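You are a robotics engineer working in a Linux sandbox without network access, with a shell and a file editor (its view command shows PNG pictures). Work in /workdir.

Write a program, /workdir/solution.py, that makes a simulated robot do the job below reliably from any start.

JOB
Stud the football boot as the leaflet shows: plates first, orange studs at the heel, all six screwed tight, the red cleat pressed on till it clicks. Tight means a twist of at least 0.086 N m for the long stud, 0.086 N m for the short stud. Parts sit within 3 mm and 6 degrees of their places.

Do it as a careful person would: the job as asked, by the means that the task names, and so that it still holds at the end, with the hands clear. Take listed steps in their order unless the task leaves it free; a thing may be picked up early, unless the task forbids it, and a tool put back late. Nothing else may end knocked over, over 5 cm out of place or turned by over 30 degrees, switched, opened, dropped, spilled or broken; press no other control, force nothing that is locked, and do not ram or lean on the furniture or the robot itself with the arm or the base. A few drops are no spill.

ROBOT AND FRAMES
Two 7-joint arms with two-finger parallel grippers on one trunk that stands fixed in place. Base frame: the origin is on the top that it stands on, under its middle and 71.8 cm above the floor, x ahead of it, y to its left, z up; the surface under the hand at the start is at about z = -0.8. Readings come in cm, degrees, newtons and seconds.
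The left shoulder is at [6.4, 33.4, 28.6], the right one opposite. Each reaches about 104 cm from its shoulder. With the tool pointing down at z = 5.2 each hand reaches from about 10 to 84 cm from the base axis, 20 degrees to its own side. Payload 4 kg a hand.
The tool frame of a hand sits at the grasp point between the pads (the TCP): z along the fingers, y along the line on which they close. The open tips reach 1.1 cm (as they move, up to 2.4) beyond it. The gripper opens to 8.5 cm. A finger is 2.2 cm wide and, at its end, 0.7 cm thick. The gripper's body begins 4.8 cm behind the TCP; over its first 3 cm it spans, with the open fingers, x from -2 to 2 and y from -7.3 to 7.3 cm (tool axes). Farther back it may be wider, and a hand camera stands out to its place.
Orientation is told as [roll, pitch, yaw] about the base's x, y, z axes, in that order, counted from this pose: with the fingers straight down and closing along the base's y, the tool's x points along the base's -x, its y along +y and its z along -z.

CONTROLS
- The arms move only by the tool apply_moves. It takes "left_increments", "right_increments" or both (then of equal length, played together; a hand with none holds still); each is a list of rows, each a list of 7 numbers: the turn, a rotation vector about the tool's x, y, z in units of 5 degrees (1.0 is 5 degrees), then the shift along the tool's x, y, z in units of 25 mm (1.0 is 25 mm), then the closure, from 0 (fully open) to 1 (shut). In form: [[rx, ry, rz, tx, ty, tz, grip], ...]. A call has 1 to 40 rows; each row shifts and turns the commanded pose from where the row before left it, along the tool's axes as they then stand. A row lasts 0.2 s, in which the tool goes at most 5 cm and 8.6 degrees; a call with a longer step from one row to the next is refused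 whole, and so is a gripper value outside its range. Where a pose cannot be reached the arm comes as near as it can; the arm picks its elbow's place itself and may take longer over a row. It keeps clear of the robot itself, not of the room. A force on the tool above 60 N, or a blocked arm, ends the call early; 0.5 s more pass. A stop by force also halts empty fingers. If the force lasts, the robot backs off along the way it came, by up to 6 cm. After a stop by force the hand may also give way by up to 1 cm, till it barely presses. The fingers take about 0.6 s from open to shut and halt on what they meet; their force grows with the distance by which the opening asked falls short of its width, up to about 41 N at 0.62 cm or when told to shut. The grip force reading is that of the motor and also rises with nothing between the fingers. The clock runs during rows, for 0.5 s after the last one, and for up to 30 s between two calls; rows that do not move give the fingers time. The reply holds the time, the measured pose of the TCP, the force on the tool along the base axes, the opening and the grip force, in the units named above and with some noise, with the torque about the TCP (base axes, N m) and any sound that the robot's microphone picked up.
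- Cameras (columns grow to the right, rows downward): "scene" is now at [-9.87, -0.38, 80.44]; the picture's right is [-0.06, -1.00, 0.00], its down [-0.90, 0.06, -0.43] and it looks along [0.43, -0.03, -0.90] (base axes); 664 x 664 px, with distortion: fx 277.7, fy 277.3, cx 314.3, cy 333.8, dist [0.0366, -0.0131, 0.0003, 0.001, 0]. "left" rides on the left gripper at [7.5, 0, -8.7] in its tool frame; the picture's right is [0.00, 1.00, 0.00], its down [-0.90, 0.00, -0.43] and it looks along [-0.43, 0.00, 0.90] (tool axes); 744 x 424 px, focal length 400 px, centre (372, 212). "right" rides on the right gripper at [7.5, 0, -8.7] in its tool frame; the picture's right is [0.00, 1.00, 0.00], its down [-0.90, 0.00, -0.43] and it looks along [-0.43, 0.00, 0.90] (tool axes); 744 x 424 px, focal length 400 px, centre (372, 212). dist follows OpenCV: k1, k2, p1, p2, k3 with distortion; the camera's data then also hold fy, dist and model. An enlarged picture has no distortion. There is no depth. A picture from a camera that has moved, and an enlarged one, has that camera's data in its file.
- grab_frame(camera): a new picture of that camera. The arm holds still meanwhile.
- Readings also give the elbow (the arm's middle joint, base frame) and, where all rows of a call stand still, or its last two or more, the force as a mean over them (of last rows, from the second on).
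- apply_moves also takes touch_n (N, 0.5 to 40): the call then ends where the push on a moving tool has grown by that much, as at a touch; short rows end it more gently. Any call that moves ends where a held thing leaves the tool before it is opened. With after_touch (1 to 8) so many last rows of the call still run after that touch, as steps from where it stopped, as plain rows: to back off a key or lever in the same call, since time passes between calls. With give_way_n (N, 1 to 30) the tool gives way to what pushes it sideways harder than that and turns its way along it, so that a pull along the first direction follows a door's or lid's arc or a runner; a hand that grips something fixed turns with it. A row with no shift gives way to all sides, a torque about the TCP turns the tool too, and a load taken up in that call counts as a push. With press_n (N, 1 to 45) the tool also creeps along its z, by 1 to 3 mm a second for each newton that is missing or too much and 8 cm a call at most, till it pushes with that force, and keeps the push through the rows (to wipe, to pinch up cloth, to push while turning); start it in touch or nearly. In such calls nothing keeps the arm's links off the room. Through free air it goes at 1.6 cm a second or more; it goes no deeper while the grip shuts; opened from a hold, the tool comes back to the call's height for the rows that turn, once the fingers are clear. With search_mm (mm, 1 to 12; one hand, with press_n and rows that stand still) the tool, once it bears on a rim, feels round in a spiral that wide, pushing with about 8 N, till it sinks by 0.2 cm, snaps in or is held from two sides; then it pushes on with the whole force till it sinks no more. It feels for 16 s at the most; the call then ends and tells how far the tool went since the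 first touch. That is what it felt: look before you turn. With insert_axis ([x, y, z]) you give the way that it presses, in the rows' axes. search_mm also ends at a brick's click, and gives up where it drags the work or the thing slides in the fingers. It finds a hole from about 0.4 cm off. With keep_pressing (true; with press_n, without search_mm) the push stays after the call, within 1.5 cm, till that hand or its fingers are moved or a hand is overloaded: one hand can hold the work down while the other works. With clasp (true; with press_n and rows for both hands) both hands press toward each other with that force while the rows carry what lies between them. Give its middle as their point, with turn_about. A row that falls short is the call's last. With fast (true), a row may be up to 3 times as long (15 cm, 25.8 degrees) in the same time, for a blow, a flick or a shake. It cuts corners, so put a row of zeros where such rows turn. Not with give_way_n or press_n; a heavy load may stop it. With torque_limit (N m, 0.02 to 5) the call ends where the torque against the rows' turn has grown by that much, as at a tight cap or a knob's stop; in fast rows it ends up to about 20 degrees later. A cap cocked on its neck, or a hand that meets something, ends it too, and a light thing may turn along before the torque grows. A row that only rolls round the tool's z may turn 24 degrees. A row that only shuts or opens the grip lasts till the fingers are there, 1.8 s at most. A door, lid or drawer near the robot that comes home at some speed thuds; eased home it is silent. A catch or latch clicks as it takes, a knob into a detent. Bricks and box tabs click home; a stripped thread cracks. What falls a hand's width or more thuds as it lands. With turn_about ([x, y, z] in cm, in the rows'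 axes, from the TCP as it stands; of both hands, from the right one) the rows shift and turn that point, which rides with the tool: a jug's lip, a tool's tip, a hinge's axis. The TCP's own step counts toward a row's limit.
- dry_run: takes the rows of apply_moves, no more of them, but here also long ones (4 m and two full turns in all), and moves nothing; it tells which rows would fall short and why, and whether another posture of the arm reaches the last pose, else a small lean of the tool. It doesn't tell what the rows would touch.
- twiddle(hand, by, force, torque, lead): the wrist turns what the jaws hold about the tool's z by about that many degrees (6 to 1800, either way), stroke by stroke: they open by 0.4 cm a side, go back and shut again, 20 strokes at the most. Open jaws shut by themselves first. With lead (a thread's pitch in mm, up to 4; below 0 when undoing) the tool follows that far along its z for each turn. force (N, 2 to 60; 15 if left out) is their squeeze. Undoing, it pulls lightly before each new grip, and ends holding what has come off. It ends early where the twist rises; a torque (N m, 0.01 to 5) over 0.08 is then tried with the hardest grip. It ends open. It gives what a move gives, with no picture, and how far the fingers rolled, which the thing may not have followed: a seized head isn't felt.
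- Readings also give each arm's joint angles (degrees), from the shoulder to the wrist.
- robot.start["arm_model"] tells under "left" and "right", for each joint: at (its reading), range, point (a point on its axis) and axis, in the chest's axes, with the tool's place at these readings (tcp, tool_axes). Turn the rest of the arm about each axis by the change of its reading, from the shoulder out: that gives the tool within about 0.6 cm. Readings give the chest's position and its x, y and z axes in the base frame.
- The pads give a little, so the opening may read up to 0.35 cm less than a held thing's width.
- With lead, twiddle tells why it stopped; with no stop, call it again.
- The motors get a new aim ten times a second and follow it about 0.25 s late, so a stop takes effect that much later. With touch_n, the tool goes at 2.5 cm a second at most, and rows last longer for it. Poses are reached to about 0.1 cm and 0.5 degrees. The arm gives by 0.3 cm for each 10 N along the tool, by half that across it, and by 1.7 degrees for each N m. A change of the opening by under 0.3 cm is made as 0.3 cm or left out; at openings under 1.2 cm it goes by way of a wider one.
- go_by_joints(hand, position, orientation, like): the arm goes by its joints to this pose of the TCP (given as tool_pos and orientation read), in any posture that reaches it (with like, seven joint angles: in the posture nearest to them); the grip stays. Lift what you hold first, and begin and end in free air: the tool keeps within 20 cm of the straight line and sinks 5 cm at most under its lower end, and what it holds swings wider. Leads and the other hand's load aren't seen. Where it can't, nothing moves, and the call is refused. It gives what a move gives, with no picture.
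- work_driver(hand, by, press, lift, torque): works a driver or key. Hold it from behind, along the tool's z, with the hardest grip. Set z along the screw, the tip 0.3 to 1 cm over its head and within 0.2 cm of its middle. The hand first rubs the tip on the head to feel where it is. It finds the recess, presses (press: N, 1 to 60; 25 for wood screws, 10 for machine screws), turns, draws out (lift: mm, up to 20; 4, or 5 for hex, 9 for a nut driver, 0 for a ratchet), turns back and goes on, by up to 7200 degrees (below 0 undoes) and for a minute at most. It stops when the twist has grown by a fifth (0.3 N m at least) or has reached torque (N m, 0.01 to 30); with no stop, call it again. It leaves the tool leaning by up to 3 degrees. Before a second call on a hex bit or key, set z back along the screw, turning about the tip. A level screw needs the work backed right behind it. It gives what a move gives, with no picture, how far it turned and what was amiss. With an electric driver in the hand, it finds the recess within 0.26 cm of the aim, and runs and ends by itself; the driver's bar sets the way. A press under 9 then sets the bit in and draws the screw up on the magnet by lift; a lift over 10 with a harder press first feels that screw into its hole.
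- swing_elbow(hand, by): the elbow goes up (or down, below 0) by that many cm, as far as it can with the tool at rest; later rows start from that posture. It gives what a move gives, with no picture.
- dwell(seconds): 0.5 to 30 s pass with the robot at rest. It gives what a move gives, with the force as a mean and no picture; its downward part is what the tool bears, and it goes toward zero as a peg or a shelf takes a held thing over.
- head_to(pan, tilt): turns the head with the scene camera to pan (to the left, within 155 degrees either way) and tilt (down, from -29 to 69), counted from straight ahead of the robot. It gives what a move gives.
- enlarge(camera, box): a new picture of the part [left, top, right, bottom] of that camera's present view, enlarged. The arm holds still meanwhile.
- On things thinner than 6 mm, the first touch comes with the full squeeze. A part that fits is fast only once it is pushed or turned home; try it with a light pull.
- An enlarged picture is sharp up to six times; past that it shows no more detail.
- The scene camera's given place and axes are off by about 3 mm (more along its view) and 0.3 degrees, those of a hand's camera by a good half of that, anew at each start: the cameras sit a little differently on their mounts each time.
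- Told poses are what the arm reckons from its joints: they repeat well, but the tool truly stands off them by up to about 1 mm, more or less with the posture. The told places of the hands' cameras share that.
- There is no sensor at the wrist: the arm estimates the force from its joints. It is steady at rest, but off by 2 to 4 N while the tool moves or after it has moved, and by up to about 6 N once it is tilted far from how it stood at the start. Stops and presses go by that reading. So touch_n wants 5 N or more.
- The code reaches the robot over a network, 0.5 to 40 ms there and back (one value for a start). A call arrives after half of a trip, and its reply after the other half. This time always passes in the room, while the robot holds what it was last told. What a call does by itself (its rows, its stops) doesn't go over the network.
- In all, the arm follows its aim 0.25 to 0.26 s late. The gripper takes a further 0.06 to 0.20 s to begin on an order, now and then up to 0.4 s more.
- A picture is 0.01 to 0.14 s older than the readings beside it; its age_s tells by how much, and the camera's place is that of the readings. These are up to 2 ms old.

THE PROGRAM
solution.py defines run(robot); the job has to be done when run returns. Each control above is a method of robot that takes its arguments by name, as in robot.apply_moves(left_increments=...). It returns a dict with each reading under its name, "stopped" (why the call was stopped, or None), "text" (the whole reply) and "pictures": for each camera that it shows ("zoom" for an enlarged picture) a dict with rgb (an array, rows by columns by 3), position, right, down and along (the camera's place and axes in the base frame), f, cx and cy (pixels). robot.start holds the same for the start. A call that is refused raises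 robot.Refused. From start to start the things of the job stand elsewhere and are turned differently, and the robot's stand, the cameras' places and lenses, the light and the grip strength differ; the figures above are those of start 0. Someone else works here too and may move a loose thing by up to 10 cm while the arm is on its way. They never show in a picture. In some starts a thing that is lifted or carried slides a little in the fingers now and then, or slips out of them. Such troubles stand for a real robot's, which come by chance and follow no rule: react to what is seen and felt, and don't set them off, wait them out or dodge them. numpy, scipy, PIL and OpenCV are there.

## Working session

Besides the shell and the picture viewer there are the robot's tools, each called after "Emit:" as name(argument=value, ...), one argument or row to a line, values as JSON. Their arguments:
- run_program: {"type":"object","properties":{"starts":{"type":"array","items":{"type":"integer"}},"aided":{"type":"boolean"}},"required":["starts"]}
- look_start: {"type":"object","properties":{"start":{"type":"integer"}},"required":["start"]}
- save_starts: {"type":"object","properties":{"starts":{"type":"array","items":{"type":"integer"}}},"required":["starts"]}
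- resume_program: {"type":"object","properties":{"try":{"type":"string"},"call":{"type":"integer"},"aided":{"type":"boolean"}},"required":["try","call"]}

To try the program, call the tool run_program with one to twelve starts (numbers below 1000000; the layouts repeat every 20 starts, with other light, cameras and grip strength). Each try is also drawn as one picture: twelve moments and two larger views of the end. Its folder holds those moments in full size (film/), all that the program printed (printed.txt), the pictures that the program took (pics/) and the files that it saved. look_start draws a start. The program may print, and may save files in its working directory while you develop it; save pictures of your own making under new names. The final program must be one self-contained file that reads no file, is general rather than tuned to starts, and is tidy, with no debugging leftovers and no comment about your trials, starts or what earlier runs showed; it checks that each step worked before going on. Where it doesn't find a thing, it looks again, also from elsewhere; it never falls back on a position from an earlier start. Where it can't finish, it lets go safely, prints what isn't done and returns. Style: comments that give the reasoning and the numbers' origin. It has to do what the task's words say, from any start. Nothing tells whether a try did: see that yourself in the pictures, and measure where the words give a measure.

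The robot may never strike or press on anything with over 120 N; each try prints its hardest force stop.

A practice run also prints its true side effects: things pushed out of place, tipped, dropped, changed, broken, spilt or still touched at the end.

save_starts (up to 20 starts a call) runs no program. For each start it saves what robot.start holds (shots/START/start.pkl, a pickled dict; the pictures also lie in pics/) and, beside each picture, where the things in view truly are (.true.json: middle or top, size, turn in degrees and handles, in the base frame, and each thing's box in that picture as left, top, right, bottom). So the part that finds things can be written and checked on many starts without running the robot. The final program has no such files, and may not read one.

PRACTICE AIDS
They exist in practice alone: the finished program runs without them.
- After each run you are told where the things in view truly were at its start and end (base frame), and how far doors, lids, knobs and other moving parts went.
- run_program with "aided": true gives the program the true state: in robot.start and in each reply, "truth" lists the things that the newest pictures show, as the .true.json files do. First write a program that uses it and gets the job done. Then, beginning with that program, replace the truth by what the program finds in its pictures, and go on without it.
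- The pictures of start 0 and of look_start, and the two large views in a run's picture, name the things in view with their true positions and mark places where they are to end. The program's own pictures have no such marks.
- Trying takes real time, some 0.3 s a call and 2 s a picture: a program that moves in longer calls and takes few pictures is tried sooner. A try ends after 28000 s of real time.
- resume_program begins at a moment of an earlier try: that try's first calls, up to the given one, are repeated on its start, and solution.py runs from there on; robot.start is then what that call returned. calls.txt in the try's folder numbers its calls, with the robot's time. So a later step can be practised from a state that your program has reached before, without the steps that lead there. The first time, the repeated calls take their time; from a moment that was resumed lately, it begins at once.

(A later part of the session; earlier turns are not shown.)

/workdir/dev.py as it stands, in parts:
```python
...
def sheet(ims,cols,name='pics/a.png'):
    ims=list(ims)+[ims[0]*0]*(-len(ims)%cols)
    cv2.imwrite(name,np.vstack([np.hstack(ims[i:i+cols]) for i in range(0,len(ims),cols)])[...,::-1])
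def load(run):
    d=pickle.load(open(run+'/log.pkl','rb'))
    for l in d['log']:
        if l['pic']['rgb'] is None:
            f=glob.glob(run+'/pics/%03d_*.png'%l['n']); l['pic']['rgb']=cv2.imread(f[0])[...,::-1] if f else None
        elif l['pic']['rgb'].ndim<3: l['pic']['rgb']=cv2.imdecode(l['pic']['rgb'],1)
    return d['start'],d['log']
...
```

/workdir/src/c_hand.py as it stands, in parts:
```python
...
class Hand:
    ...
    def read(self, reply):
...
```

Emit:
run_program(
  starts=[301,303,307,309,310,313,314,315,316,317,318,319],
  aided=true,
)

```text
start 301: the program ran to its end; ended at 2508 s after 1470 calls; force stops 1, the hardest at 60 N; side effects: none; picture: runs/034_start301/film.png
truly, at the start (base frame, cm): football boot middle [23.5, 3.1, 7.9], turned -85.0 degrees; black stud plate middle [26.3, 21.7, 2.4], turned -88.0 degrees; blue stud plate middle [31.1, 29.9, 2.4], turned -88.0 degrees; green stud plate middle [21.1, 29.5, 2.4], turned -88.0 degrees; long stud middle [27.6, -34.8, 0.9], turned -16.0 degrees; long stud middle [34.1, -14.6, 1.7], turned -85.0 degrees; short stud middle [23.0, -18.9, 1.4], turned -18.0 degrees; short stud middle [38.5, -31.7, 0.7], turned 170.0 degrees; short stud middle [25.4, -13.6, 1.4], turned 153.0 degrees; short stud middle [28.6, -21.1, 1.4], turned -85.0 degrees; centre cleat middle [33.5, -23.3, 1.5], turned -170.0 degrees; football boot leaflet middle [51.6, -24.3, 13.1], turned -88.0 degrees; right insole middle [58.7, 20.3, 0.5], turned 11.0 degrees; left insole middle [58.1, 21.1, 0.1], turned 13.0 degrees; boot stud board middle [28.6, -21.1, 0.3], turned -85.0 degrees; yellow toothbrush middle [50.7, 29.9, 0.6], turned 20.0 degrees
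truly, at the end (base frame, cm): football boot middle [23.4, 1.1, 7.9], turned -88.0 degrees; black stud plate middle [22.9, 9.8, 15.4], turned -88.0 degrees; blue stud plate middle [23.5, -2.2, 15.4], turned -88.0 degrees; green stud plate middle [23.8, -7.7, 15.4], turned -86.0 degrees; long stud middle [25.0, 10.0, 16.2], turned -30.0 degrees; long stud middle [21.1, 9.8, 16.2], turned -122.0 degrees; short stud middle [26.2, -2.0, 16.0], turned -58.0 degrees; short stud middle [25.8, -7.6, 16.0], turned 20.0 degrees; short stud middle [21.7, -7.8, 16.0], turned 114.0 degrees; short stud middle [20.8, -2.2, 16.0], turned -121.0 degrees; centre cleat middle [23.3, 2.3, 15.7], turned 177.0 degrees; lamp head middle [62.1, 48.9, 34.2], turned to 0.1 degrees (shut 0.0, open 30.0); lamp switch middle [67.0, 51.4, 41.5], turned to 60.0 degrees (shut 0.0, open 60.0)
truly, parts that move: lamp head turns from 0 (shut) to 30 (open) degrees: 0.1 at the start, 0.1 to 0.1 on the way, 0.1 at the end; lamp switch turns from 0 (shut) to 60 (open) degrees: 60 at the start, 60 to 60 on the way, 60 at the end; right desk drawer slides from 0 (shut) to 260 (open) mm: 0 at the start, 0 to 0 on the way, 0 at the end; left desk drawer slides from 0 (shut) to 260 (open) mm: 0 at the start, 0 to 0 on the way, 0 at the end
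T: short stud slipped  ;T: short stud is no longer ;clock 2507.5 real 4136 cpu 103

start 303: the program ran to its end; ended at 2414 s after 1394 calls; force stops 0; side effects: none; picture: runs/034_start303/film.png
truly, at the start (base frame, cm): football boot middle [20.4, 4.6, 8.0], turned -92.0 degrees; black stud plate middle [23.4, 22.9, 2.5], turned -88.0 degrees; blue stud plate middle [28.2, 31.0, 2.5], turned -88.0 degrees; green stud plate middle [18.2, 30.7, 2.5], turned -88.0 degrees; long stud middle [21.6, -30.5, 1.7], turned 52.0 degrees; long stud middle [30.6, -14.9, 1.7], turned -88.0 degrees; short stud middle [23.2, -25.3, 1.5], turned 136.0 degrees; short stud middle [30.3, -30.2, 1.5], turned -159.0 degrees; short stud middle [21.5, -14.7, 1.5], turned -14.0 degrees; short stud middle [26.1, -20.2, 1.5], turned -146.0 degrees; centre cleat middle [33.8, -20.5, 1.5], turned -77.0 degrees; football boot leaflet middle [47.4, -18.1, 13.2], turned -90.0 degrees; right insole middle [57.0, 18.6, 0.5], turned 8.0 degrees; left insole middle [56.5, 19.5, 0.1], turned 10.0 degrees; insole ball middle [66.0, 20.1, 0.5], turned to -0.0 degrees (shut -50.0, open 65.0); insole ball middle [65.5, 20.9, 0.1], turned to -0.0 degrees (shut -50.0, open 65.0)
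truly, at the end (base frame, cm): football boot middle [19.9, 2.1, 8.0], turned -94.0 degrees; black stud plate middle [20.4, 10.8, 15.4], turned -94.0 degrees; blue stud plate middle [19.7, -1.2, 15.4], turned -94.0 degrees; green stud plate middle [19.4, -6.7, 15.4], turned -92.0 degrees; long stud middle [22.4, 10.7, 16.3], turned 47.0 degrees; long stud middle [18.5, 11.0, 16.3], turned -140.0 degrees; short stud middle [22.3, -1.3, 16.0], turned 98.0 degrees; short stud middle [21.4, -6.8, 16.0], turned 120.0 degrees; short stud middle [17.2, -6.5, 16.0], turned -42.0 degrees; short stud middle [16.9, -0.9, 16.0], turned 160.0 degrees; centre cleat middle [19.9, 3.3, 15.7], turned -170.0 degrees; lamp head middle [61.9, 47.0, 34.3], turned to 0.1 degrees (shut 0.0, open 30.0); lamp switch middle [67.0, 49.3, 41.6], turned to 60.0 degrees (shut 0.0, open 60.0)
truly, parts that move: insole ball turns from -50 (shut) to 65 (open) degrees: -0 at the start, -0 to -0 on the way, -0 at the end; insole ball turns from -50 (shut) to 65 (open) degrees: -0 at the start, -0 to -0 on the way, -0 at the end; lamp head turns from 0 (shut) to 30 (open) degrees: 0.1 at the start, 0.1 to 0.1 on the way, 0.1 at the end; lamp switch turns from 0 (shut) to 60 (open) degrees: 60 at the start, 60 to 60 on the way, 60 at the end; left desk drawer slides from 0 (shut) to 260 (open) mm: 0 at the start, 0 to 0 on the way, 0 at the end; right desk drawer slides from 0 (shut) to 260 (open) mm: 0 at the start, 0 to 0 on the way, 0 at the end
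clock 2414.2 real 4164 cpu 86

start 307: the program ran to its end; ended at 2373 s after 1398 calls; force stops 0; side effects: none; picture: runs/034_start307/film.png
truly, at the start (base frame, cm): football boot middle [30.0, 2.0, 7.4], turned -91.0 degrees; black stud plate middle [32.1, 20.2, 1.9], turned -92.0 degrees; blue stud plate middle [37.3, 28.0, 1.9], turned -92.0 degrees; green stud plate middle [27.3, 28.3, 1.9], turned -92.0 degrees; long stud middle [23.9, -27.5, 1.2], turned -137.0 degrees; long stud middle [40.9, -16.9, 1.2], turned 121.0 degrees; short stud middle [25.4, -23.0, 0.9], turned -91.0 degrees; short stud middle [37.2, -29.2, 0.9], turned -91.0 degrees; short stud middle [28.5, -19.1, 0.9], turned -91.0 degrees; short stud middle [31.4, -23.1, 0.9], turned -91.0 degrees; centre cleat middle [37.0, -20.8, 1.0], turned 149.0 degrees; football boot leaflet middle [53.5, -18.6, 12.6], turned -90.0 degrees; boot stud board middle [31.4, -23.1, -0.2], turned -91.0 degrees; sticker middle [39.6, 4.2, -0.6], turned -82.0 degrees; right insole middle [65.5, 15.0, 0.0], turned 5.0 degrees; yellow toothbrush middle [56.1, 25.1, 0.1], turned -6.0 degrees
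truly, at the end (base frame, cm): football boot middle [29.8, 1.2, 7.4], turned -91.0 degrees; black stud plate middle [30.1, 10.0, 14.9], turned -92.0 degrees; blue stud plate middle [29.7, -2.0, 14.9], turned -91.0 degrees; green stud plate middle [29.7, -7.6, 14.9], turned -92.0 degrees; long stud middle [28.1, 10.0, 15.7], turned -175.0 degrees; long stud middle [32.0, 9.9, 15.7], turned -84.0 degrees; short stud middle [27.5, -7.5, 15.5], turned -149.0 degrees; short stud middle [31.7, -7.7, 15.5], turned -160.0 degrees; short stud middle [32.4, -2.1, 15.5], turned -105.0 degrees; short stud middle [27.0, -1.9, 15.5], turned -82.0 degrees; centre cleat middle [29.9, 2.4, 15.2], turned 118.0 degrees; lamp head middle [71.8, 43.1, 33.7], turned to 0.1 degrees (shut 0.0, open 30.0)
truly, parts that move: lamp head turns from 0 (shut) to 30 (open) degrees: 0.1 at the start, 0.1 to 0.1 on the way, 0.1 at the end; left desk drawer slides from 0 (shut) to 260 (open) mm: 0 at the start, 0 to 0 on the way, 0 at the end; right desk drawer slides from 0 (shut) to 260 (open) mm: 0 at the start, 0 to 0 on the way, 0 at the end; lamp switch turns from 0 (shut) to 60 (open) degrees: 60 at the start, 60 to 60 on the way, 60 at the end
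clock 2373.1 real 4089 cpu 85

start 309: the program ran to its end; ended at 2412 s after 1411 calls; force stops 0; side effects: none; picture: runs/034_start309/film.png
truly, at the start (base frame, cm): football boot middle [30.5, -0.7, 7.9], turned -90.0 degrees; black stud plate middle [34.0, 18.4, 2.4], turned -93.0 degrees; blue stud plate middle [39.4, 26.2, 2.4], turned -93.0 degrees; green stud plate middle [29.4, 26.7, 2.4], turned -93.0 degrees; long stud middle [25.2, -31.1, 1.7], turned -93.0 degrees; long stud middle [39.7, -20.3, 1.7], turned 25.0 degrees; short stud middle [25.5, -25.2, 1.4], turned -93.0 degrees; short stud middle [35.8, -33.2, 1.4], turned 56.0 degrees; short stud middle [25.1, -16.9, 1.4], turned -130.0 degrees; short stud middle [31.5, -25.5, 1.4], turned -93.0 degrees; centre cleat middle [40.8, -30.1, 1.5], turned 65.0 degrees; football boot leaflet middle [54.0, -30.4, 13.1], turned -95.0 degrees; sticker middle [40.7, 1.5, -0.1], turned -84.0 degrees; boot stud board middle [31.5, -25.5, 0.3], turned -93.0 degrees
truly, at the end (base frame, cm): football boot middle [30.3, -3.0, 7.9], turned -94.0 degrees; black stud plate middle [31.0, 5.7, 15.4], turned -94.0 degrees; blue stud plate middle [30.2, -6.3, 15.4], turned -94.0 degrees; green stud plate middle [29.8, -11.7, 15.4], turned -93.0 degrees; long stud middle [28.9, 5.9, 16.3], turned -124.0 degrees; long stud middle [32.8, 5.7, 16.3], turned -38.0 degrees; short stud middle [32.8, -6.3, 16.0], turned 109.0 degrees; short stud middle [27.7, -11.6, 16.0], turned 37.0 degrees; short stud middle [31.9, -11.9, 16.0], turned -105.0 degrees; short stud middle [27.5, -6.0, 16.0], turned -120.0 degrees; centre cleat middle [30.4, -1.8, 15.7], turned -88.0 degrees
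truly, parts that move: right desk drawer slides from 0 (shut) to 260 (open) mm: 0 at the start, 0 to 0 on the way, 0 at the end; lamp head turns from 0 (shut) to 30 (open) degrees: 0.1 at the start, 0.1 to 0.1 on the way, 0.1 at the end; left desk drawer slides from 0 (shut) to 260 (open) mm: 0 at the start, 0 to 0 on the way, 0 at the end
clock 2412.4 real 4116 cpu 84

start 310: the program ran to its end; ended at 3077 s after 1701 calls; force stops 0; side effects: none; picture: runs/034_start310/film.png
truly, at the start (base frame, cm): football boot middle [24.0, -3.9, 7.5], turned -86.0 degrees; black stud plate middle [25.3, 14.9, 2.0], turned -86.0 degrees; blue stud plate middle [29.8, 23.3, 2.0], turned -86.0 degrees; green stud plate middle [19.8, 22.6, 2.0], turned -86.0 degrees; long stud middle [25.2, -37.7, 1.2], turned 149.0 degrees; long stud middle [37.6, -24.4, 1.2], turned -151.0 degrees; short stud middle [22.2, -29.4, 1.0], turned -86.0 degrees; short stud middle [35.4, -33.4, 1.0], turned 153.0 degrees; short stud middle [20.9, -21.6, 1.0], turned 29.0 degrees; short stud middle [27.1, -30.2, 1.0], turned -175.0 degrees; centre cleat middle [37.1, -28.9, 1.0], turned 169.0 degrees; football boot leaflet middle [51.1, -31.6, 12.7], turned -86.0 degrees; boot stud board middle [28.2, -29.0, -0.2], turned -86.0 degrees; right insole middle [59.0, 11.8, 0.1], turned 10.0 degrees
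truly, at the end (base frame, cm): football boot middle [23.7, -5.7, 7.5], turned -88.0 degrees; black stud plate middle [23.4, 3.0, 15.0], turned -88.0 degrees; blue stud plate middle [23.9, -8.9, 15.0], turned -87.0 degrees; green stud plate middle [24.1, -14.5, 15.0], turned -85.0 degrees; long stud middle [21.4, 3.0, 15.8], turned 148.0 degrees; long stud middle [25.3, 3.2, 15.8], turned 46.0 degrees; short stud middle [26.5, -8.8, 15.6], turned -94.0 degrees; short stud middle [21.9, -14.6, 15.6], turned -170.0 degrees; short stud middle [26.1, -14.4, 15.6], turned 37.0 degrees; short stud middle [21.1, -9.0, 15.6], turned 169.0 degrees; lamp head middle [63.0, 40.3, 33.8], turned to 0.1 degrees (shut 0.0, open 30.0); lamp switch middle [68.0, 42.8, 41.1], turned to 60.0 degrees (shut 0.0, open 60.0)
truly, parts that move: lamp head turns from 0 (shut) to 30 (open) degrees: 0.1 at the start, 0.1 to 0.1 on the way, 0.1 at the end; lamp switch turns from 0 (shut) to 60 (open) degrees: 60 at the start, 60 to 60 on the way, 60 at the end; left desk drawer slides from 0 (shut) to 260 (open) mm: 0 at the start, 0 to 0 on the way, 0 at the end; right desk drawer slides from 0 (shut) to 260 (open) mm: 0 at the start, 0 to 0 on the way, 0 at the end
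T: red cleat slipped  ;T: no loose red cleat ;T: no loose red cleat ;T: no loose red cleat ;T: no loose red cleat ;T: no loose red cleat ;T: no loose red cleat ;T: no loose red cleat ;T: no loose red cleat ;T: no loose red cleat ;Not done: the red cleat (no loose red cleat is to be seen).
clock 3076.7 real 4061 cpu 108

start 313: the program ran to its end; ended at 2637 s after 1476 calls; force stops 0; side effects: none; picture: runs/034_start313/film.png
truly, at the start (base frame, cm): football boot middle [24.9, -3.6, 7.6], turned -84.0 degrees; black stud plate middle [25.4, 14.5, 2.1], turned -85.0 degrees; blue stud plate middle [29.7, 22.9, 2.1], turned -85.0 degrees; green stud plate middle [19.7, 22.0, 2.1], turned -85.0 degrees; long stud middle [27.7, -35.6, 1.4], turned -125.0 degrees; long stud middle [38.3, -22.1, 1.4], turned 98.0 degrees; short stud middle [23.5, -29.9, 1.1], turned -85.0 degrees; short stud middle [37.3, -38.0, 1.1], turned -49.0 degrees; short stud middle [23.0, -23.9, 1.1], turned -85.0 degrees; short stud middle [32.9, -32.1, 1.1], turned -22.0 degrees; centre cleat middle [39.4, -28.9, 1.2], turned 146.0 degrees; football boot leaflet middle [52.1, -26.7, 12.8], turned -85.0 degrees; right insole middle [59.2, 12.3, 0.2], turned 12.0 degrees; left insole middle [58.7, 13.1, -0.2], turned 14.0 degrees; yellow toothbrush middle [47.5, 22.8, 0.3], turned 11.0 degrees
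truly, at the end (base frame, cm): football boot middle [25.1, -4.8, 7.6], turned -84.0 degrees; black stud plate middle [24.2, 3.9, 15.1], turned -84.0 degrees; blue stud plate middle [25.4, -8.0, 15.1], turned -84.0 degrees; green stud plate middle [26.0, -13.6, 15.1], turned -84.0 degrees; long stud middle [22.3, 3.8, 16.0], turned -162.0 degrees; long stud middle [26.1, 4.2, 16.0], turned -131.0 degrees; short stud middle [28.1, -7.7, 15.7], turned -93.0 degrees; short stud middle [28.1, -13.3, 15.7], turned -26.0 degrees; short stud middle [23.9, -13.7, 15.7], turned -94.0 degrees; short stud middle [22.7, -8.2, 15.7], turned -7.0 degrees; centre cleat middle [24.9, -3.6, 15.4], turned -51.0 degrees; lamp head middle [62.4, 40.9, 33.9], turned to 0.1 degrees (shut 0.0, open 30.0); lamp switch middle [67.3, 43.5, 41.2], turned to 60.0 degrees (shut 0.0, open 60.0)
truly, parts that move: lamp head turns from 0 (shut) to 30 (open) degrees: 0.1 at the start, 0.1 to 0.1 on the way, 0.1 at the end; lamp switch turns from 0 (shut) to 60 (open) degrees: 60 at the start, 60 to 60 on the way, 60 at the end; left desk drawer slides from 0 (shut) to 260 (open) mm: 0 at the start, 0 to 0 on the way, 0 at the end; right desk drawer slides from 0 (shut) to 260 (open) mm: 0 at the start, 0 to 0 on the way, 0 at the end
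T: blue  did not go on;T: long stud slipped  ;clock 2637.3 real 4422 cpu 130

start 314: the program ran to its end; ended at 2385 s after 1381 calls; force stops 0; side effects: none; picture: runs/034_start314/film.png
truly, at the start (base frame, cm): football boot middle [28.2, 5.2, 7.3], turned -91.0 degrees; black stud plate middle [33.2, 23.8, 1.8], turned -88.0 degrees; blue stud plate middle [37.8, 32.0, 1.8], turned -88.0 degrees; green stud plate middle [27.8, 31.6, 1.8], turned -88.0 degrees; long stud middle [31.5, -33.2, 0.3], turned 134.0 degrees; long stud middle [37.3, -10.4, 1.1], turned 12.0 degrees; short stud middle [30.2, -20.4, 0.8], turned 120.0 degrees; short stud middle [38.8, -29.9, 0.4], turned -19.0 degrees; short stud middle [27.1, -11.6, 0.8], turned 28.0 degrees; short stud middle [33.8, -15.6, 0.8], turned -121.0 degrees; centre cleat middle [40.6, -25.6, 0.9], turned -117.0 degrees; football boot leaflet middle [54.9, -15.1, 12.5], turned -90.0 degrees; boot stud board middle [32.4, -19.7, -0.3], turned -88.0 degrees; sticker middle [39.3, 8.0, -0.7], turned -79.0 degrees
truly, at the end (base frame, cm): football boot middle [27.7, 4.3, 7.3], turned -92.0 degrees; black stud plate middle [28.1, 13.2, 14.8], turned -93.0 degrees; blue stud plate middle [27.5, 1.1, 14.8], turned -92.0 degrees; green stud plate middle [27.4, -4.5, 14.8], turned -92.0 degrees; long stud middle [30.0, 13.0, 15.7], turned 138.0 degrees; long stud middle [26.1, 13.2, 15.7], turned 12.0 degrees; short stud middle [24.9, 1.2, 15.4], turned 75.0 degrees; short stud middle [29.5, -4.6, 15.4], turned 40.0 degrees; short stud middle [25.3, -4.4, 15.4], turned 31.0 degrees; short stud middle [30.3, 1.0, 15.4], turned -165.0 degrees; centre cleat middle [27.7,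 5.5, 15.1], turned 174.0 degrees; lamp head middle [69.8, 48.2, 33.6], turned to 0.1 degrees (shut 0.0, open 30.0); lamp switch middle [74.8, 50.5, 40.9], turned to 60.0 degrees (shut 0.0, open 60.0)
truly, parts that move: lamp head turns from 0 (shut) to 30 (open) degrees: 0.1 at the start, 0.1 to 0.1 on the way, 0.1 at the end; lamp switch turns from 0 (shut) to 60 (open) degrees: 60 at the start, 60 to 60 on the way, 60 at the end; left desk drawer slides from 0 (shut) to 260 (open) mm: 0 at the start, 0 to 0 on the way, 0 at the end; right desk drawer slides from 0 (shut) to 260 (open) mm: 0 at the start, 0 to 0 on the way, 0 at the end
T: long stud is no longer ;clock 2385.2 real 3904 cpu 83

start 315: the program ran to its end; ended at 2400 s after 1416 calls; force stops 0; side effects: none; picture: runs/034_start315/film.png
truly, at the start (base frame, cm): football boot middle [27.8, 7.2, 7.8], turned -83.0 degrees; black stud plate middle [29.6, 25.6, 2.3], turned -86.0 degrees; blue stud plate middle [34.1, 33.9, 2.3], turned -86.0 degrees; green stud plate middle [24.1, 33.2, 2.3], turned -86.0 degrees; long stud middle [33.7, -31.8, 0.8], turned -55.0 degrees; long stud middle [36.9, -10.0, 1.6], turned -153.0 degrees; short stud middle [26.2, -24.2, 1.3], turned 29.0 degrees; short stud middle [39.1, -25.3, 1.3], turned 27.0 degrees; short stud middle [25.9, -10.4, 1.3], turned -72.0 degrees; short stud middle [31.3, -14.5, 1.3], turned 57.0 degrees; centre cleat middle [39.4, -18.3, 1.4], turned -106.0 degrees; football boot leaflet middle [56.2, -17.3, 13.0], turned -84.0 degrees; sticker middle [38.7, 10.9, -0.2], turned -76.0 degrees; boot stud board middle [33.2, -17.1, 0.2], turned -85.0 degrees; right insole middle [63.4, 24.1, 0.4], turned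 11.0 degrees; left insole middle [62.9, 25.0, 0.0], turned 13.0 degrees
truly, at the end (base frame, cm): football boot middle [27.5, 4.2, 7.8], turned -86.0 degrees; black stud plate middle [26.8, 12.8, 15.3], turned -86.0 degrees; blue stud plate middle [27.7, 0.9, 15.3], turned -86.0 degrees; green stud plate middle [28.2, -4.6, 15.3], turned -84.0 degrees; long stud middle [28.8, 13.1, 16.1], turned -71.0 degrees; long stud middle [24.9, 12.8, 16.1], turned -158.0 degrees; short stud middle [26.0, -4.8, 15.9], turned -19.0 degrees; short stud middle [30.4, 1.2, 15.9], turned -7.0 degrees; short stud middle [30.2, -4.5, 15.9], turned -67.0 degrees; short stud middle [25.0, 0.8, 15.9], turned -2.0 degrees; centre cleat middle [27.4, 5.4, 15.6], turned -137.0 degrees; lamp head middle [67.0, 52.7, 34.1], turned to 0.1 degrees (shut 0.0, open 30.0); lamp switch middle [71.9, 55.3, 41.4], turned to 60.0 degrees (shut 0.0, open 60.0)
truly, parts that move: lamp head turns from 0 (shut) to 30 (open) degrees: 0.1 at the start, 0.1 to 0.1 on the way, 0.1 at the end; lamp switch turns from 0 (shut) to 60 (open) degrees: 60 at the start, 60 to 60 on the way, 60 at the end; right desk drawer slides from 0 (shut) to 260 (open) mm: 0 at the start, 0 to 0 on the way, 0 at the end; left desk drawer slides from 0 (shut) to 260 (open) mm: 0 at the start, 0 to 0 on the way, 0 at the end
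T: short stud is no longer ;clock 2399.6 real 4039 cpu 83

start 316: the program ran to its end; ended at 2708 s after 1582 calls; force stops 0; side effects: none; picture: runs/034_start316/film.png
truly, at the start (base frame, cm): football boot middle [24.8, 4.8, 7.9], turned -89.0 degrees; black stud plate middle [31.9, 23.3, 2.3], turned -95.0 degrees; blue stud plate middle [37.6, 30.8, 2.3], turned -95.0 degrees; green stud plate middle [27.6, 31.7, 2.3], turned -95.0 degrees; long stud middle [22.1, -36.7, 0.8], turned -73.0 degrees; long stud middle [36.4, -10.2, 0.8], turned 37.0 degrees; short stud middle [19.5, -18.9, 1.3], turned -2.0 degrees; short stud middle [38.0, -24.0, 0.6], turned -90.0 degrees; short stud middle [21.6, -13.3, 1.3], turned -95.0 degrees; short stud middle [24.6, -18.7, 1.3], turned 142.0 degrees; centre cleat middle [32.6, -21.9, 1.4], turned 178.0 degrees; football boot leaflet middle [49.8, -21.4, 13.1], turned -95.0 degrees; sticker middle [37.3, 6.9, -0.2], turned -86.0 degrees; boot stud board middle [27.1, -19.8, 0.2], turned -95.0 degrees
truly, at the end (base frame, cm): football boot middle [24.5, 4.1, 7.9], turned -91.0 degrees; black stud plate middle [24.7, 13.0, 15.3], turned -91.0 degrees; blue stud plate middle [24.5, 0.8, 15.3], turned -91.0 degrees; green stud plate middle [24.4, -4.7, 15.3], turned -91.0 degrees; long stud middle [26.6, 12.9, 16.2], turned -89.0 degrees; long stud middle [22.7, 13.0, 16.2], turned 119.0 degrees; short stud middle [27.2, 0.9, 15.9], turned -35.0 degrees; short stud middle [26.5, -4.7, 15.9], turned -110.0 degrees; short stud middle [22.3, -4.6, 15.9], turned 32.0 degrees; short stud middle [21.8, 1.0, 15.9], turned 91.0 degrees; centre cleat middle [24.5, 5.3, 15.6], turned 167.0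 degrees; lamp head middle [72.4, 43.2, 34.1], turned to 0.1 degrees (shut 0.0, open 30.0)
truly, parts that move: lamp head turns from 0 (shut) to 30 (open) degrees: 0.1 at the start, 0.1 to 0.1 on the way, 0.1 at the end; left desk drawer slides from 0 (shut) to 260 (open) mm: 0 at the start, 0 to 0 on the way, 0 at the end; right desk drawer slides from 0 (shut) to 260 (open) mm: 0 at the start, 0 to 0 on the way, 0 at the end
T: turning first long stud on black  was stopped;T: long stud did not go on;T: turning second long stud on black  was stopped;clock 2707.8 real 4298 cpu 112

start 317: the program ran to its end; ended at 2415 s after 1429 calls; force stops 0; side effects: none; picture: runs/034_start317/film.png
truly, at the start (base frame, cm): football boot middle [22.7, -2.2, 7.4], turned -91.0 degrees; black stud plate middle [25.5, 15.8, 1.8], turned -88.0 degrees; blue stud plate middle [30.2, 23.9, 1.8], turned -88.0 degrees; green stud plate middle [20.3, 23.7, 1.8], turned -88.0 degrees; long stud middle [22.9, -45.4, 0.3], turned 35.0 degrees; long stud middle [34.5, -20.4, 1.1], turned -122.0 degrees; short stud middle [20.7, -28.4, 0.8], turned -88.0 degrees; short stud middle [33.9, -37.3, 0.8], turned 39.0 degrees; short stud middle [21.0, -24.3, 0.8], turned 85.0 degrees; short stud middle [26.7, -28.2, 0.8], turned -88.0 degrees; centre cleat middle [32.8, -32.1, 0.9], turned 70.0 degrees; football boot leaflet middle [48.6, -26.4, 12.6], turned -88.0 degrees; sticker middle [33.6, -0.5, -0.7], turned -79.0 degrees; boot stud board middle [26.7, -28.2, -0.3], turned -88.0 degrees
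truly, at the end (base frame, cm): football boot middle [22.4, -4.0, 7.4], turned -90.0 degrees; black stud plate middle [22.4, 4.7, 14.8], turned -90.0 degrees; blue stud plate middle [22.4, -7.2, 14.8], turned -90.0 degrees; green stud plate middle [22.4, -12.8, 14.8], turned -88.0 degrees; long stud middle [24.4, 4.8, 15.7], turned 55.0 degrees; long stud middle [20.5, 4.8, 15.7], turned 165.0 degrees; short stud middle [25.1, -7.2, 15.4], turned -126.0 degrees; short stud middle [24.4, -12.8, 15.4], turned 81.0 degrees; short stud middle [20.2, -12.8, 15.4], turned 57.0 degrees; short stud middle [19.7, -7.2, 15.4], turned -116.0 degrees; centre cleat middle [22.4, -2.8, 15.1], turned 129.0 degrees; lamp head middle [64.1, 39.8, 33.6], turned to 0.1 degrees (shut 0.0, open 30.0); lamp switch middle [69.1, 42.1, 41.0], turned to 60.0 degrees (shut 0.0, open 60.0)
truly, parts that move: lamp head turns from 0 (shut) to 30 (open) degrees: 0.1 at the start, 0.1 to 0.1 on the way, 0.1 at the end; lamp switch turns from 0 (shut) to 60 (open) degrees: 60 at the start, 60 to 60 on the way, 60 at the end; left desk drawer slides from 0 (shut) to 260 (open) mm: 0 at the start, 0 to 0 on the way, 0 at the end; right desk drawer slides from 0 (shut) to 260 (open) mm: 0 at the start, 0 to 0 on the way, 0 at the end
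T:  met something beside green ;clock 2415.2 real 3991 cpu 103

start 318: the program ran to its end; ended at 2363 s after 1390 calls; force stops 0; side effects: none; picture: runs/034_start318/film.png
truly, at the start (base frame, cm): football boot middle [26.3, 7.1, 7.7], turned -90.0 degrees; black stud plate middle [29.4, 25.6, 2.2], turned -92.0 degrees; blue stud plate middle [34.7, 33.4, 2.2], turned -92.0 degrees; green stud plate middle [24.7, 33.7, 2.2], turned -92.0 degrees; long stud middle [23.7, -27.5, 1.4], turned 2.0 degrees; long stud middle [34.2, -12.6, 1.4], turned -92.0 degrees; short stud middle [21.9, -21.7, 1.2], turned 174.0 degrees; short stud middle [37.3, -27.8, 1.2], turned -21.0 degrees; short stud middle [22.2, -12.2, 1.2], turned -92.0 degrees; short stud middle [27.9, -14.0, 1.2], turned 153.0 degrees; centre cleat middle [38.8, -19.2, 0.9], turned 169.0 degrees; football boot leaflet middle [50.8, -18.6, 12.9], turned -92.0 degrees; sticker middle [36.6, 8.8, -0.3], turned -82.0 degrees; boot stud board middle [28.0, -18.4, 0.0], turned -92.0 degrees; stud plate board middle [29.6, 29.6, 0.6], turned -92.0 degrees
truly, at the end (base frame, cm): football boot middle [25.9, 5.0, 7.7], turned -88.0 degrees; black stud plate middle [25.5, 13.7, 15.2], turned -88.0 degrees; blue stud plate middle [25.9, 1.7, 15.2], turned -89.0 degrees; green stud plate middle [26.3, -3.8, 15.2], turned -86.0 degrees; long stud middle [27.6, 13.8, 16.0], turned -33.0 degrees; long stud middle [23.7, 13.7, 16.0], turned -136.0 degrees; short stud middle [28.7, 1.9, 15.8], turned 119.0 degrees; short stud middle [28.3, -3.8, 15.8], turned 178.0 degrees; short stud middle [24.1, -3.9, 15.8], turned 31.0 degrees; short stud middle [23.3, 1.7, 15.8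], turned 99.0 degrees; centre cleat middle [25.9, 6.2, 15.5], turned 9.0 degrees; lamp head middle [69.4, 47.2, 34.0], turned to 0.1 degrees (shut 0.0, open 30.0); lamp switch middle [74.6, 49.2, 41.3], turned to 60.0 degrees (shut 0.0, open 60.0)
truly, parts that move: lamp head turns from 0 (shut) to 30 (open) degrees: 0.1 at the start, 0.1 to 0.1 on the way, 0.1 at the end; lamp switch turns from 0 (shut) to 60 (open) degrees: 60 at the start, 60 to 60 on the way, 60 at the end; left desk drawer slides from 0 (shut) to 260 (open) mm: 0 at the start, 0 to 0 on the way, 0 at the end; right desk drawer slides from 0 (shut) to 260 (open) mm: 0 at the start, 0 to 0 on the way, 0 at the end
clock 2362.9 real 4052 cpu 83

start 319: the program ran to its end; ended at 2911 s after 1630 calls; force stops 0; side effects: none; picture: runs/034_start319/film.png
truly, at the start (base frame, cm): football boot middle [25.3, 5.9, 7.8], turned -88.0 degrees; black stud plate middle [29.1, 25.1, 2.2], turned -94.0 degrees; blue stud plate middle [34.6, 32.8, 2.2], turned -94.0 degrees; green stud plate middle [24.7, 33.4, 2.2], turned -94.0 degrees; long stud middle [21.2, -28.7, 0.5], turned 16.0 degrees; long stud middle [39.8, -10.5, 0.5], turned 99.0 degrees; short stud middle [22.8, -23.5, 1.2], turned 121.0 degrees; short stud middle [36.8, -30.0, 0.4], turned 66.0 degrees; short stud middle [26.6, -12.0, 1.2], turned -9.0 degrees; short stud middle [31.4, -22.1, 1.2], turned 51.0 degrees; centre cleat middle [41.0, -16.0, 0.6], turned -96.0 degrees; sticker middle [36.4, 9.5, -0.3], turned -81.0 degrees; football boot leaflet middle [51.5, -17.5, 12.9], turned -90.0 degrees; boot stud board middle [28.7, -18.0, 0.1], turned -90.0 degrees; stud plate board middle [29.4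, 29.1, 0.7], turned -94.0 degrees
truly, at the end (base frame, cm): football boot middle [25.1, 4.0, 7.8], turned -91.0 degrees; black stud plate middle [25.2, 12.7, 15.2], turned -91.0 degrees; blue stud plate middle [25.1, 0.7, 15.2], turned -91.0 degrees; green stud plate middle [25.0, -4.9, 15.2], turned -90.0 degrees; long stud middle [23.2, 12.8, 16.1], turned 180.0 degrees; long stud middle [27.1, 12.8, 16.1], turned -78.0 degrees; short stud middle [22.9, -4.8, 15.8], turned 90.0 degrees; short stud middle [27.1, -4.8, 15.8], turned -146.0 degrees; short stud middle [27.8, 0.8, 15.8], turned -7.0 degrees; short stud middle [22.4, 0.8, 15.8], turned 17.0 degrees; centre cleat middle [25.1, 5.2, 15.5], turned 124.0 degrees; lamp head middle [68.0, 48.9, 34.0], turned to 0.1 degrees (shut 0.0, open 30.0); lamp switch middle [73.1, 51.1, 41.4], turned to 60.0 degrees (shut 0.0, open 60.0)
truly, parts that move: lamp head turns from 0 (shut) to 30 (open) degrees: 0.1 at the start, 0.1 to 0.1 on the way, 0.1 at the end; lamp switch turns from 0 (shut) to 60 (open) degrees: 60 at the start, 60 to 60 on the way, 60 at the end; right desk drawer slides from 0 (shut) to 260 (open) mm: 0 at the start, 0 to 0 on the way, 0 at the end; left desk drawer slides from 0 (shut) to 260 (open) mm: 0 at the start, 0 to 0 on the way, 0 at the end
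T: long stud is no longer ;clock 2911.0 real 4492 cpu 129
```

```bash
cd /workdir; grep -n -m1 -B6 -A4 "slipped" runs/034_start310/notes.txt | cut -c1-220; echo; grep -E "TEXT" runs/034_start301/notes.txt | grep -iE "force|thud" | cut -c1-300; echo; grep -B2 "was stopped" runs/034_start316/notes.txt | cut -c1-330; echo; grep -B3 "met something" runs/034_start317/notes.txt | cut -c1-250
```

```text
97-216 438s [((1.85), 2), ((1.85), 2), ((1.52), 178), ((1.52), 178)]
98-216 438s red cleat [ 37.08 -28.89 0.96] 0.0 0.81 0.94
99-216 438s head shift [-0.1 -0.09 0. ]
100-216 438s grasp right [ 37.08 -28.89 2.73] [-0. -0. -1.] [ 0.06 1. -0. ] 19.6 3.2 {'lean': 0, 'rest': 0, 'set_lean': 0, 'direct': True, 't': ([0. , 0. , 2.55]), 'worth': 20.0} ((0.10000000249999869), (1.93363010353380
101-221 452s near [ 37.09 -28.89 0.98] [0.01 0. 0. ] 0.75 0.92
102-228 461s closed [-0.01 0.03 -0.02] 2.16
103:231 469s TROUBLE the red cleat slipped out of the fingers
104-232 470s set down [-13.13 26.29 21.15] 1.88
105-233 470s TEXT ['heard: thud']
106-234 473s STATE fit
107-237 480s find 674 [ 23.93 -2.65 14.31 273.85] 0.81

41 96s TEXT ['stopped in row 14 (left hand): the force on the tool passed its limit at 60 N (the readings are from after the stop); the commanded pose is now the measured one']

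365 710s stroke 2160 [1.64, 1.64, 1.64, 1.64, 1.64, 1.64, 1.64, 1.64, 1.64, 1.64, 1.64, 1.67, 1.67, 1.67, 1.67, 1.67, 1.67, 1.67, 1.67, 1.67, 1.67, 1.67, 1.67, 1.67, 1.67] 22.8 [-0.07 -0.01 0.01] [-1.2 0.6 0.1] long [22.8, 13.6, 16.2] y140.0 t0
372 721s TEXT ['stopped in row 2 (right hand): the held thing left the tool; the commanded pose is now the measured one']
374 726s TROUBLE turning the first long stud on the black plate was stopped
--
581 1093s stroke 2160 [1.64, 1.64, 1.64, 1.64, 1.64, 1.64, 1.64, 1.64, 1.64, 1.64, 1.64, 1.64, 1.67, 1.67, 1.67, 1.67, 1.67, 1.67, 1.67, 1.67, 1.67, 1.67, 1.67, 1.67, 1.67] 22.2 [-0.1 0.05 -0.03] [-2. 1.3 -1. ] long [26.5, 14.0, 16.2] y-46.0 t0
591 1107s TEXT ['stopped in row 2 (right hand): the held thing left the tool; the commanded pose is now the measured one']
593 1112s TROUBLE turning the second long stud on the black plate was stopped

61 138s green plate [20.25 23.63 0.97] 30.33 0.46 0.81
61 138s grasp left [20.33 23.59 3.83] [-0.04 0.34 -0.94] [-0.03 0.94 0.34] 4.23 1.8 {'lean': 50, 'rest': (0.0), 'set_lean': (40.0), 'direct': False, 't': ([1.31, 0. , 2.71]), 'drop': 0, 'worth': (8.763492063492066)} ((0.0028946069076416503), (2.41693
66 165s near [20.28 23.69 1.2 ] [ 0.03 0.06 -0.09] 0.42 0.96
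73 173s TROUBLE the fingers met something beside the green plate
```

View /workdir/runs/034_start310/film.png

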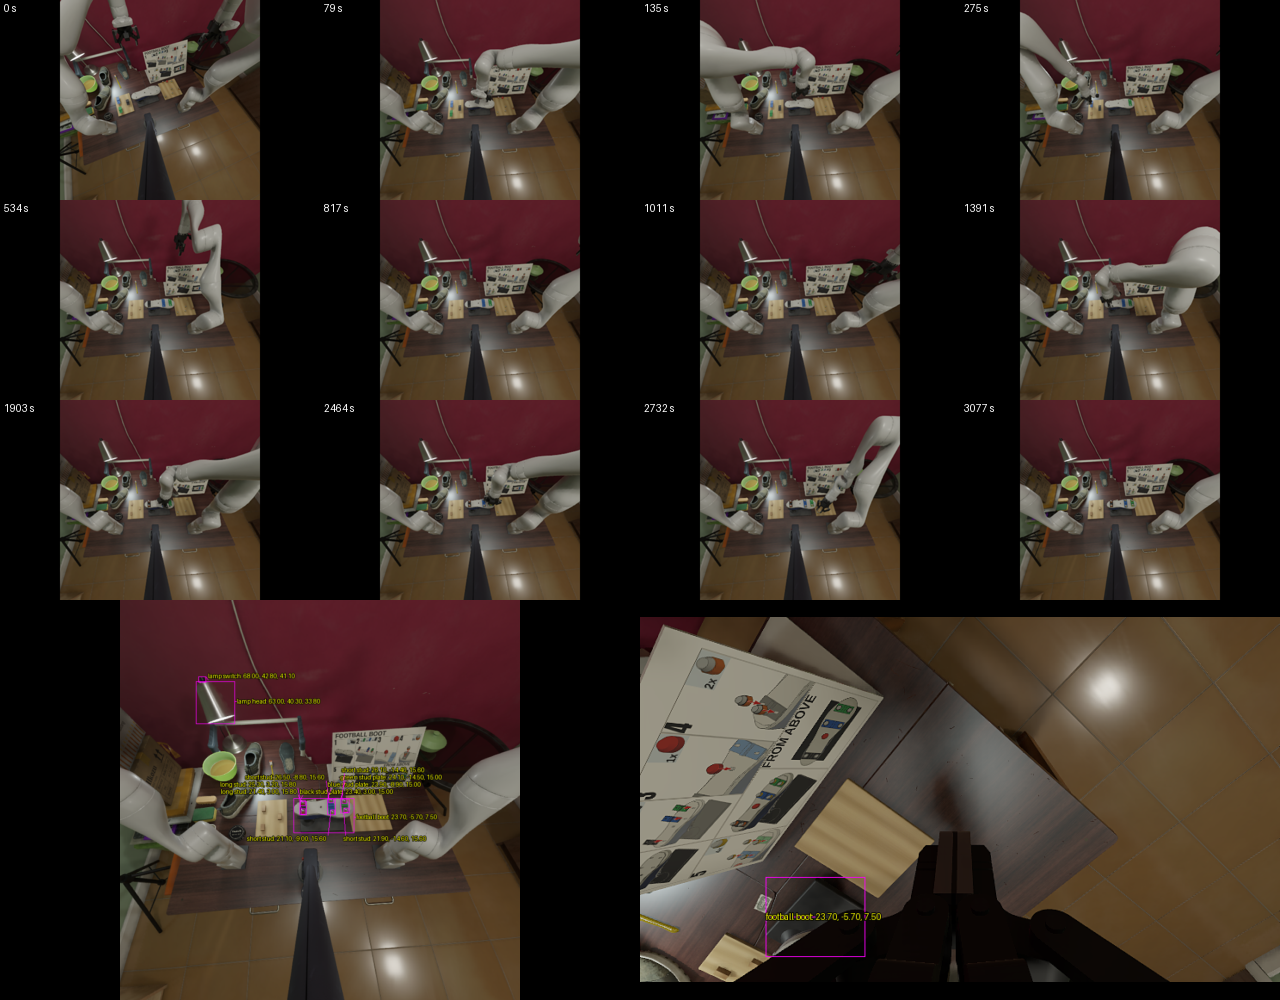

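```bash
cd /workdir && sed -n '228,234p' runs/034_start310/trace.txt | cut -c1-300; python - <<'E'
exec(open('dev.py').read())
d=pickle.load(open('runs/034_start310/log.pkl','rb'))['log']
print([(l['n'],l['cam'],t['centre'],t.get('tilt')) for l in d if l['n']>230 for t in l['truth'] or [] if t['name'].startswith('centre')][:12])
E
echo; sed -n '38,44p' runs/034_start301/trace.txt | cut -c1-230; grep -E " find | pin | cal " runs/034_start301/notes.txt | head -14 | cut -c1-200; echo; sed -n '367,374p' runs/034_start316/trace.txt | cut -c1-200; grep -A8 "^374 .*TROUBLE" runs/034_start316/notes.txt | cut -c1-260
```

```text
228 460.9 apply r 2  [37.08,-28.86,2.72] [0.1,0.1,-93.7] F [1.2,-0.8,0.4] T 0.05 g 2.16 37.4 q [11,33,5,132,-10,16,89] centr [37.1,-28.9,1.0] y168.0 t0 
229 463.0 apply r 8 {'touch_n': 12} [37.06,-28.86,4.25] [0.1,0.1,-93.7] F [2.1,0.2,-3.1] T -0.03 g 2.16 36.9 q [12,30,6,131,-9,19,88] centr [37.1,-28.9,2.6] y168.0 t0 
230 464.9 apply r 7  [37.14,-28.92,20.78] [-0.2,0.2,-93.7] F [0.6,-0.7,-2.2] T 0.05 g 2.16 37.0 q [17,8,11,118,-2,54,82] centr [37.1,-29.0,19.1] y168.0 t0 
231 468.8 apply r 17  [23.94,-2.58,20.87] [-0.1,-0.2,-175.9] F [0.4,-2.3,0.2] T 0.0 g 1.88 28.5 q [64,13,6,112,-2,56,-53] centr [23.9,-2.6,24.2] y65.0 t32 
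232 469.9 apply r 3  [23.95,-2.6,23.88] [-0.1,-0.1,-176.3] F [1.6,-1.3,0.3] T -0.14 g 1.88 28.6 q [64,10,6,108,-2,61,-54] centr [23.9,-2.6,27.2] y64.0 t32 
233 471.2 apply r 2  [23.94,-2.6,23.87] [-0.1,-0.1,-176.3] F [1.7,-1.5,0.4] T -0.13 g 3.68 0.1 q [64,10,6,108,-2,61,-54] blue  [24.2,-7.1,15.0] y-86.0 t0 ['heard: thud']
234 472.7 apply r 5  [24.03,-2.56,26.87] [-0.2,-0.1,-176.3] F [0.4,-0.3,-3.1] T -0.23 g 3.68 0.0 q [64,9,6,104,-1,67,-54] blue  [24.2,-7.1,15.0] y-86.0 t0 
[(237, 'scene', [5.0, 2.5, 0.4], 123), (238, 'scene', [5.0, 2.5, 0.4], 123), (239, 'scene', [5.0, 2.5, 0.4], 123), (242, 'right', [5.0, 2.5, 0.4], 123), (250, 'right', [5.0, 2.5, 0.4], 123), (253, 'right', [5.0, 2.5, 0.4], 123), (256, 'right', [5.0, 2.5, 0.4], 123), (258, 'right', [5.0, 2.5, 0.4], 123), (261, 'right', [5.0, 2.5, 0.4], 123), (266, 'left', [5.0, 2.5, 0.4], 123), (271, 'right', [5.0, 2.5, 0.4], 123), (274, 'right', [5.0, 2.5, 0.4], 123)]

38 88.9 apply l 2  [23.14,8.16,20.49] [0.1,0.1,-176.2] F [-0.9,0.6,2.1] T 0.01 g 1.28 0.1 q [50,7,-6,120,1,53,-60] footb [23.5,3.1,7.9] y-85.0 t0 
39 89.8 apply l 2  [23.17,8.1,18.49] [0.0,0.0,-176.2] F [-2.3,0.7,1.6] T -0.19 g 1.28 0.0 q [53,9,-2,122,0,49,-60] footb [23.5,3.1,7.9] y-85.0 t0 
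40 95.7 apply l 40 {'touch_n': 5} [23.13,8.13,17.26] [0.0,0.0,-176.2] F [-0.5,0.5,3.7] T 0.03 g 1.28 0.1 q [53,10,-2,124,1,46,-60] footb [23.5,3.1,7.9] y-85.0 t0 ['touch']
41 99.2 apply l 29 {'touch_n': 5} [23.1,8.15,17.03] [-0.2,-0.1,-176.2] F [-0.9,0.6,0.9] T 0.02 g 1.28 0.0 q [53,11,-2,124,1,46,-60] footb [23.5,3.1,7.8] y-85.0 t0 ['stopped in row 14 (left hand): the force on the tool passed its l
42 100.5 apply l 24 {'touch_n': 6} [23.16,8.09,17.17] [0.0,0.1,-176.2] F [-1.7,1.2,1.7] T 0.01 g 1.28 0.2 q [53,10,-3,124,1,46,-60] footb [23.5,3.1,7.9] y-85.0 t0 ['touch']
43 101.7 apply l 3  [23.18,8.14,22.14] [0.1,0.1,-176.2] F [-0.1,0.6,-0.2] T -0.04 g 1.28 0.0 q [53,6,-3,118,0,56,-59] footb [23.5,3.1,7.9] y-85.0 t0 
44 103.2 apply l 2  [23.18,8.14,22.13] [0.1,0.1,-176.2] F [-0.3,0.4,-0.1] T -0.03 g 8.51 0.1 q [53,6,-3,118,0,56,-59] footb [23.5,3.1,7.9] y-85.0 t0 
8 17s find 674 [ 23.67 4.11 14.43 274.4 ] 0.83
8 17s find 255 [ 42.85 -24.88 -0.5 1.34] 0.7
8 17s find 272 [ 28.8 -21.6 -0.5 4.59] 1.0
8 17s find 248 [26.48 25.48 -0.5 1.94] 1.0
12 34s find 674 [ 23.23 4.52 14.43 274.21] 0.68
23 55s pin [ 23.76 4.25 15.29 274.34] [ 0.54 -0.27 0.55 0.13] 0.94
26 61s pin [ 23.51 4.17 15.28 274.43] [-0.26 -0.08 0.54 0.09] 0.93
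28 65s pin [ 23.67 4.33 15.31 274.32] [ 0.17 0.16 0.57 -0.11] 0.9
30 69s pin [ 23.46 4.47 15.29 274.44] [-0.21 0.14 0.55 0.12] 0.86
30 69s cal right [ 23.52 4.31 14.74 274.18 -0.01 -0.15 0.5 0.06 -0.34 0.13] [0.86 0.79 0.76 0.75]
35 84s find 674 [ 23.45 4.36 14.74 274.07] 0.77
47 108s pin [ 23.29 4.46 14.55 274.51] [-0.15 0.09 -0.17 0.44] 0.9
50 114s pin [ 23.54 4.54 14.54 274.41] [ 0.25 0.09 -0.18 -0.1 ] 0.78
52 118s pin [ 23.3 4.44 14.54 274.49] [-0.24 -0.1 -0.18 0.08] 0.86

367 711.9 apply r 2  [22.85,13.71,18.57] [-0.1,-0.1,115.3] F [0.0,1.2,-2.4] T -0.05 g 2.39 0.1 q [79,32,14,87,-8,62,-128] long  [22.8,13.6,16.2] y140.0 t0 
368 717.4 apply r 25  [22.8,13.73,18.6] [-0.3,0.0,25.2] F [0.8,0.8,-0.3] T -0.04 g 2.39 0.1 q [40,43,-55,85,36,71,106] long  [22.8,13.6,16.2] y140.0 t0 
369 718.3 apply r 2  [22.77,13.72,18.78] [0.2,-0.3,25.3] F [0.8,-1.3,3.2] T -0.06 g 1.52 18.8 q [40,43,-55,86,36,70,106] long  [22.7,13.6,16.2] y140.0 t0 
370 719.8 apply r 2  [22.78,13.79,19.08] [0.3,-0.1,13.9] F [2.1,-2.5,8.5] T -0.11 g 1.33 17.5 q [41,41,-52,85,34,70,96] long  [22.7,13.7,16.2] y133.0 t0 
371 721.2 apply r 2  [22.77,13.85,19.28] [0.1,-0.1,2.7] F [-2.1,-0.3,7.4] T -0.08 g 1.21 17.2 q [42,40,-49,85,32,69,87] long  [22.7,13.8,16.2] y126.0 t0 
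372 723.0 apply r 2  [22.82,13.85,18.95] [0.5,-0.3,-8.7] F [2.1,0.6,-0.1] T -0.28 g 1.4 16.6 q [43,39,-46,86,30,68,76] long  [22.7,13.8,16.2] y121.0 t0 ['stopped in row 2 (right hand): the held thing 
373 724.6 apply r 2  [22.81,13.86,18.92] [0.5,-0.3,-8.7] F [1.8,0.3,-1.2] T -0.13 g 2.36 0.0 q [43,39,-46,86,30,67,76] long  [22.7,13.8,16.2] y121.0 t0 
374 725.7 apply r 3  [22.84,13.87,21.88] [0.5,-0.3,-8.7] F [-0.8,0.7,-1.4] T -0.21 g 2.33 0.1 q [43,38,-47,83,28,72,78] long  [22.7,13.8,16.2] y121.0 t0 
374 726s TROUBLE turning the first long stud on the black plate was stopped
374 726s STATE fit
374 726s STATE is_on
376 727s TEXT ['right hand out of reach, approached as far as the arm can: row 1']
379 736s pin [ 24.77 6.36 14.83 270.72] [-0.09 0.25 0. 0.06] [-0.03 -0. 0. -0.03] 0.75
379 736s is on [-0.01 -0.01 -0. ] 0.85 0.6 long [22.7, 13.8, 16.2] y121.0 t0
388 750s stroke 2228 [1.8, 1.71, 1.67, 1.77] 19.4 [ 0.03 0.06 -0.03] [ 2.2 2.6 -0.1] long [22.6, 13.9, 16.2] y119.0 t0
391 753s STATE is_on
395 761s pin [ 24.73 6.45 14.83 270.74] [-0.04 0.09 0. 0.02] [-0.02 -0. 0. -0.01] 0.74
```

```bash
cd /workdir && grep -E "^(5[0-9]|6[0-9]|7[0-9]|8[0-9]) " runs/034_start317/notes.txt | grep -vE " find |STATE" | cut -c1-260; python - <<'E'
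exec(open('dev.py').read())
st,L=load('runs/034_start317')
sheet([cv2.resize(l['pic']['rgb'],(496,283),interpolation=cv2.INTER_AREA) for l in L if 57<=l['n']<=66 and l['cam']!='scene'],3)
E
```

```text
50 116s pin [ 22.71 -0.93 14.17 269.55] [-0.05 0.08 -0.03 0.04] 0.86
52 120s pin [ 22.76 -1.05 14.23 269.3 ] [ 0.06 -0.12 0.03 -0.25] 0.78
52 120s cal left [ 22.75 -1.03 14.2 269.49 -0.05 0.02 -0.05 0.2 0.1 0.04] [0.84 0.73 0.64 0.82]
52 120s head error [0.09 0.05 0. ] [172.13 169.14 161.23] [([168.42, 173.93, 172.87], dtype=float32), ([171.65, 170.94, 163.29], dtype=float32)]
52 120s SITE green plate
57 128s loose [('black', 18.7, -9.5, -0.0), ('red c', 32.9, -32.1, 0.6), ('long ', 22.5, -44.9, -0.0), ('long ', 34.0, -20.1, 0.6), ('short', 33.4, -37.0, 0.6), ('short', 20.2, -28.1, 0.6), ('short', 26.2, -27.9, 0.6), ('short', 20.5, -24.0, 0.6), ('green', 20
61 138s [((1.15), 30), ((1.06), 12), ((0.96), 1), ((0.96), 1), ((0.93), 7), ((0.93), 7), ((0.93), 2)]
61 138s green plate [20.25 23.63 0.97] 30.33 0.46 0.81
61 138s grasp left [20.33 23.59 3.83] [-0.04 0.34 -0.94] [-0.03 0.94 0.34] 4.23 1.8 {'lean': 50, 'rest': (0.0), 'set_lean': (40.0), 'direct': False, 't': ([1.31, 0. , 2.71]), 'drop': 0, 'worth': (8.763492063492066)} ((0.0028946069076416503), (2.416937097325974
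66 165s near [20.28 23.69 1.2 ] [ 0.03 0.06 -0.09] 0.42 0.96
73 173s TROUBLE the fingers met something beside the green plate
75 180s TEXT ['left hand out of reach, approached as far as the arm can: row 1']
81 193s loose [('black', 18.7, -9.5, -0.0), ('red c', 32.8, -32.1, 0.6), ('long ', 22.5, -44.9, -0.0), ('long ', 34.0, -20.1, 0.6), ('short', 33.4, -37.0, 0.6), ('short', 26.2, -27.9, 0.6), ('short', 20.2, -28.0, 0.6), ('short', 20.5, -24.0, 0.6), ('green', 20
86 205s [((1.68), 1), ((1.68), 1), ((1.67), 1), ((1.67), 1), ((1.67), 1), ((1.67), 1), ((1.66), 1)]
86 205s green plate [20.31 23.57 1.82] 0.0 0.9 0.88
86 205s grasp left [21.1 23.59 3.92] [-0.5 -0.02 -0.87] [ 0.87 0.03 -0.5 ] 14.56 3.6 {'lean': -30, 'rest': 0, 'set_lean': 0, 'direct': True, 't': ([-0. , -0.79, 2.65]), 'worth': 16.0} ((0.9245258566092573), (1.4343901925130207), ([0., 0., 1.])) (([21.1 , 23.59
```

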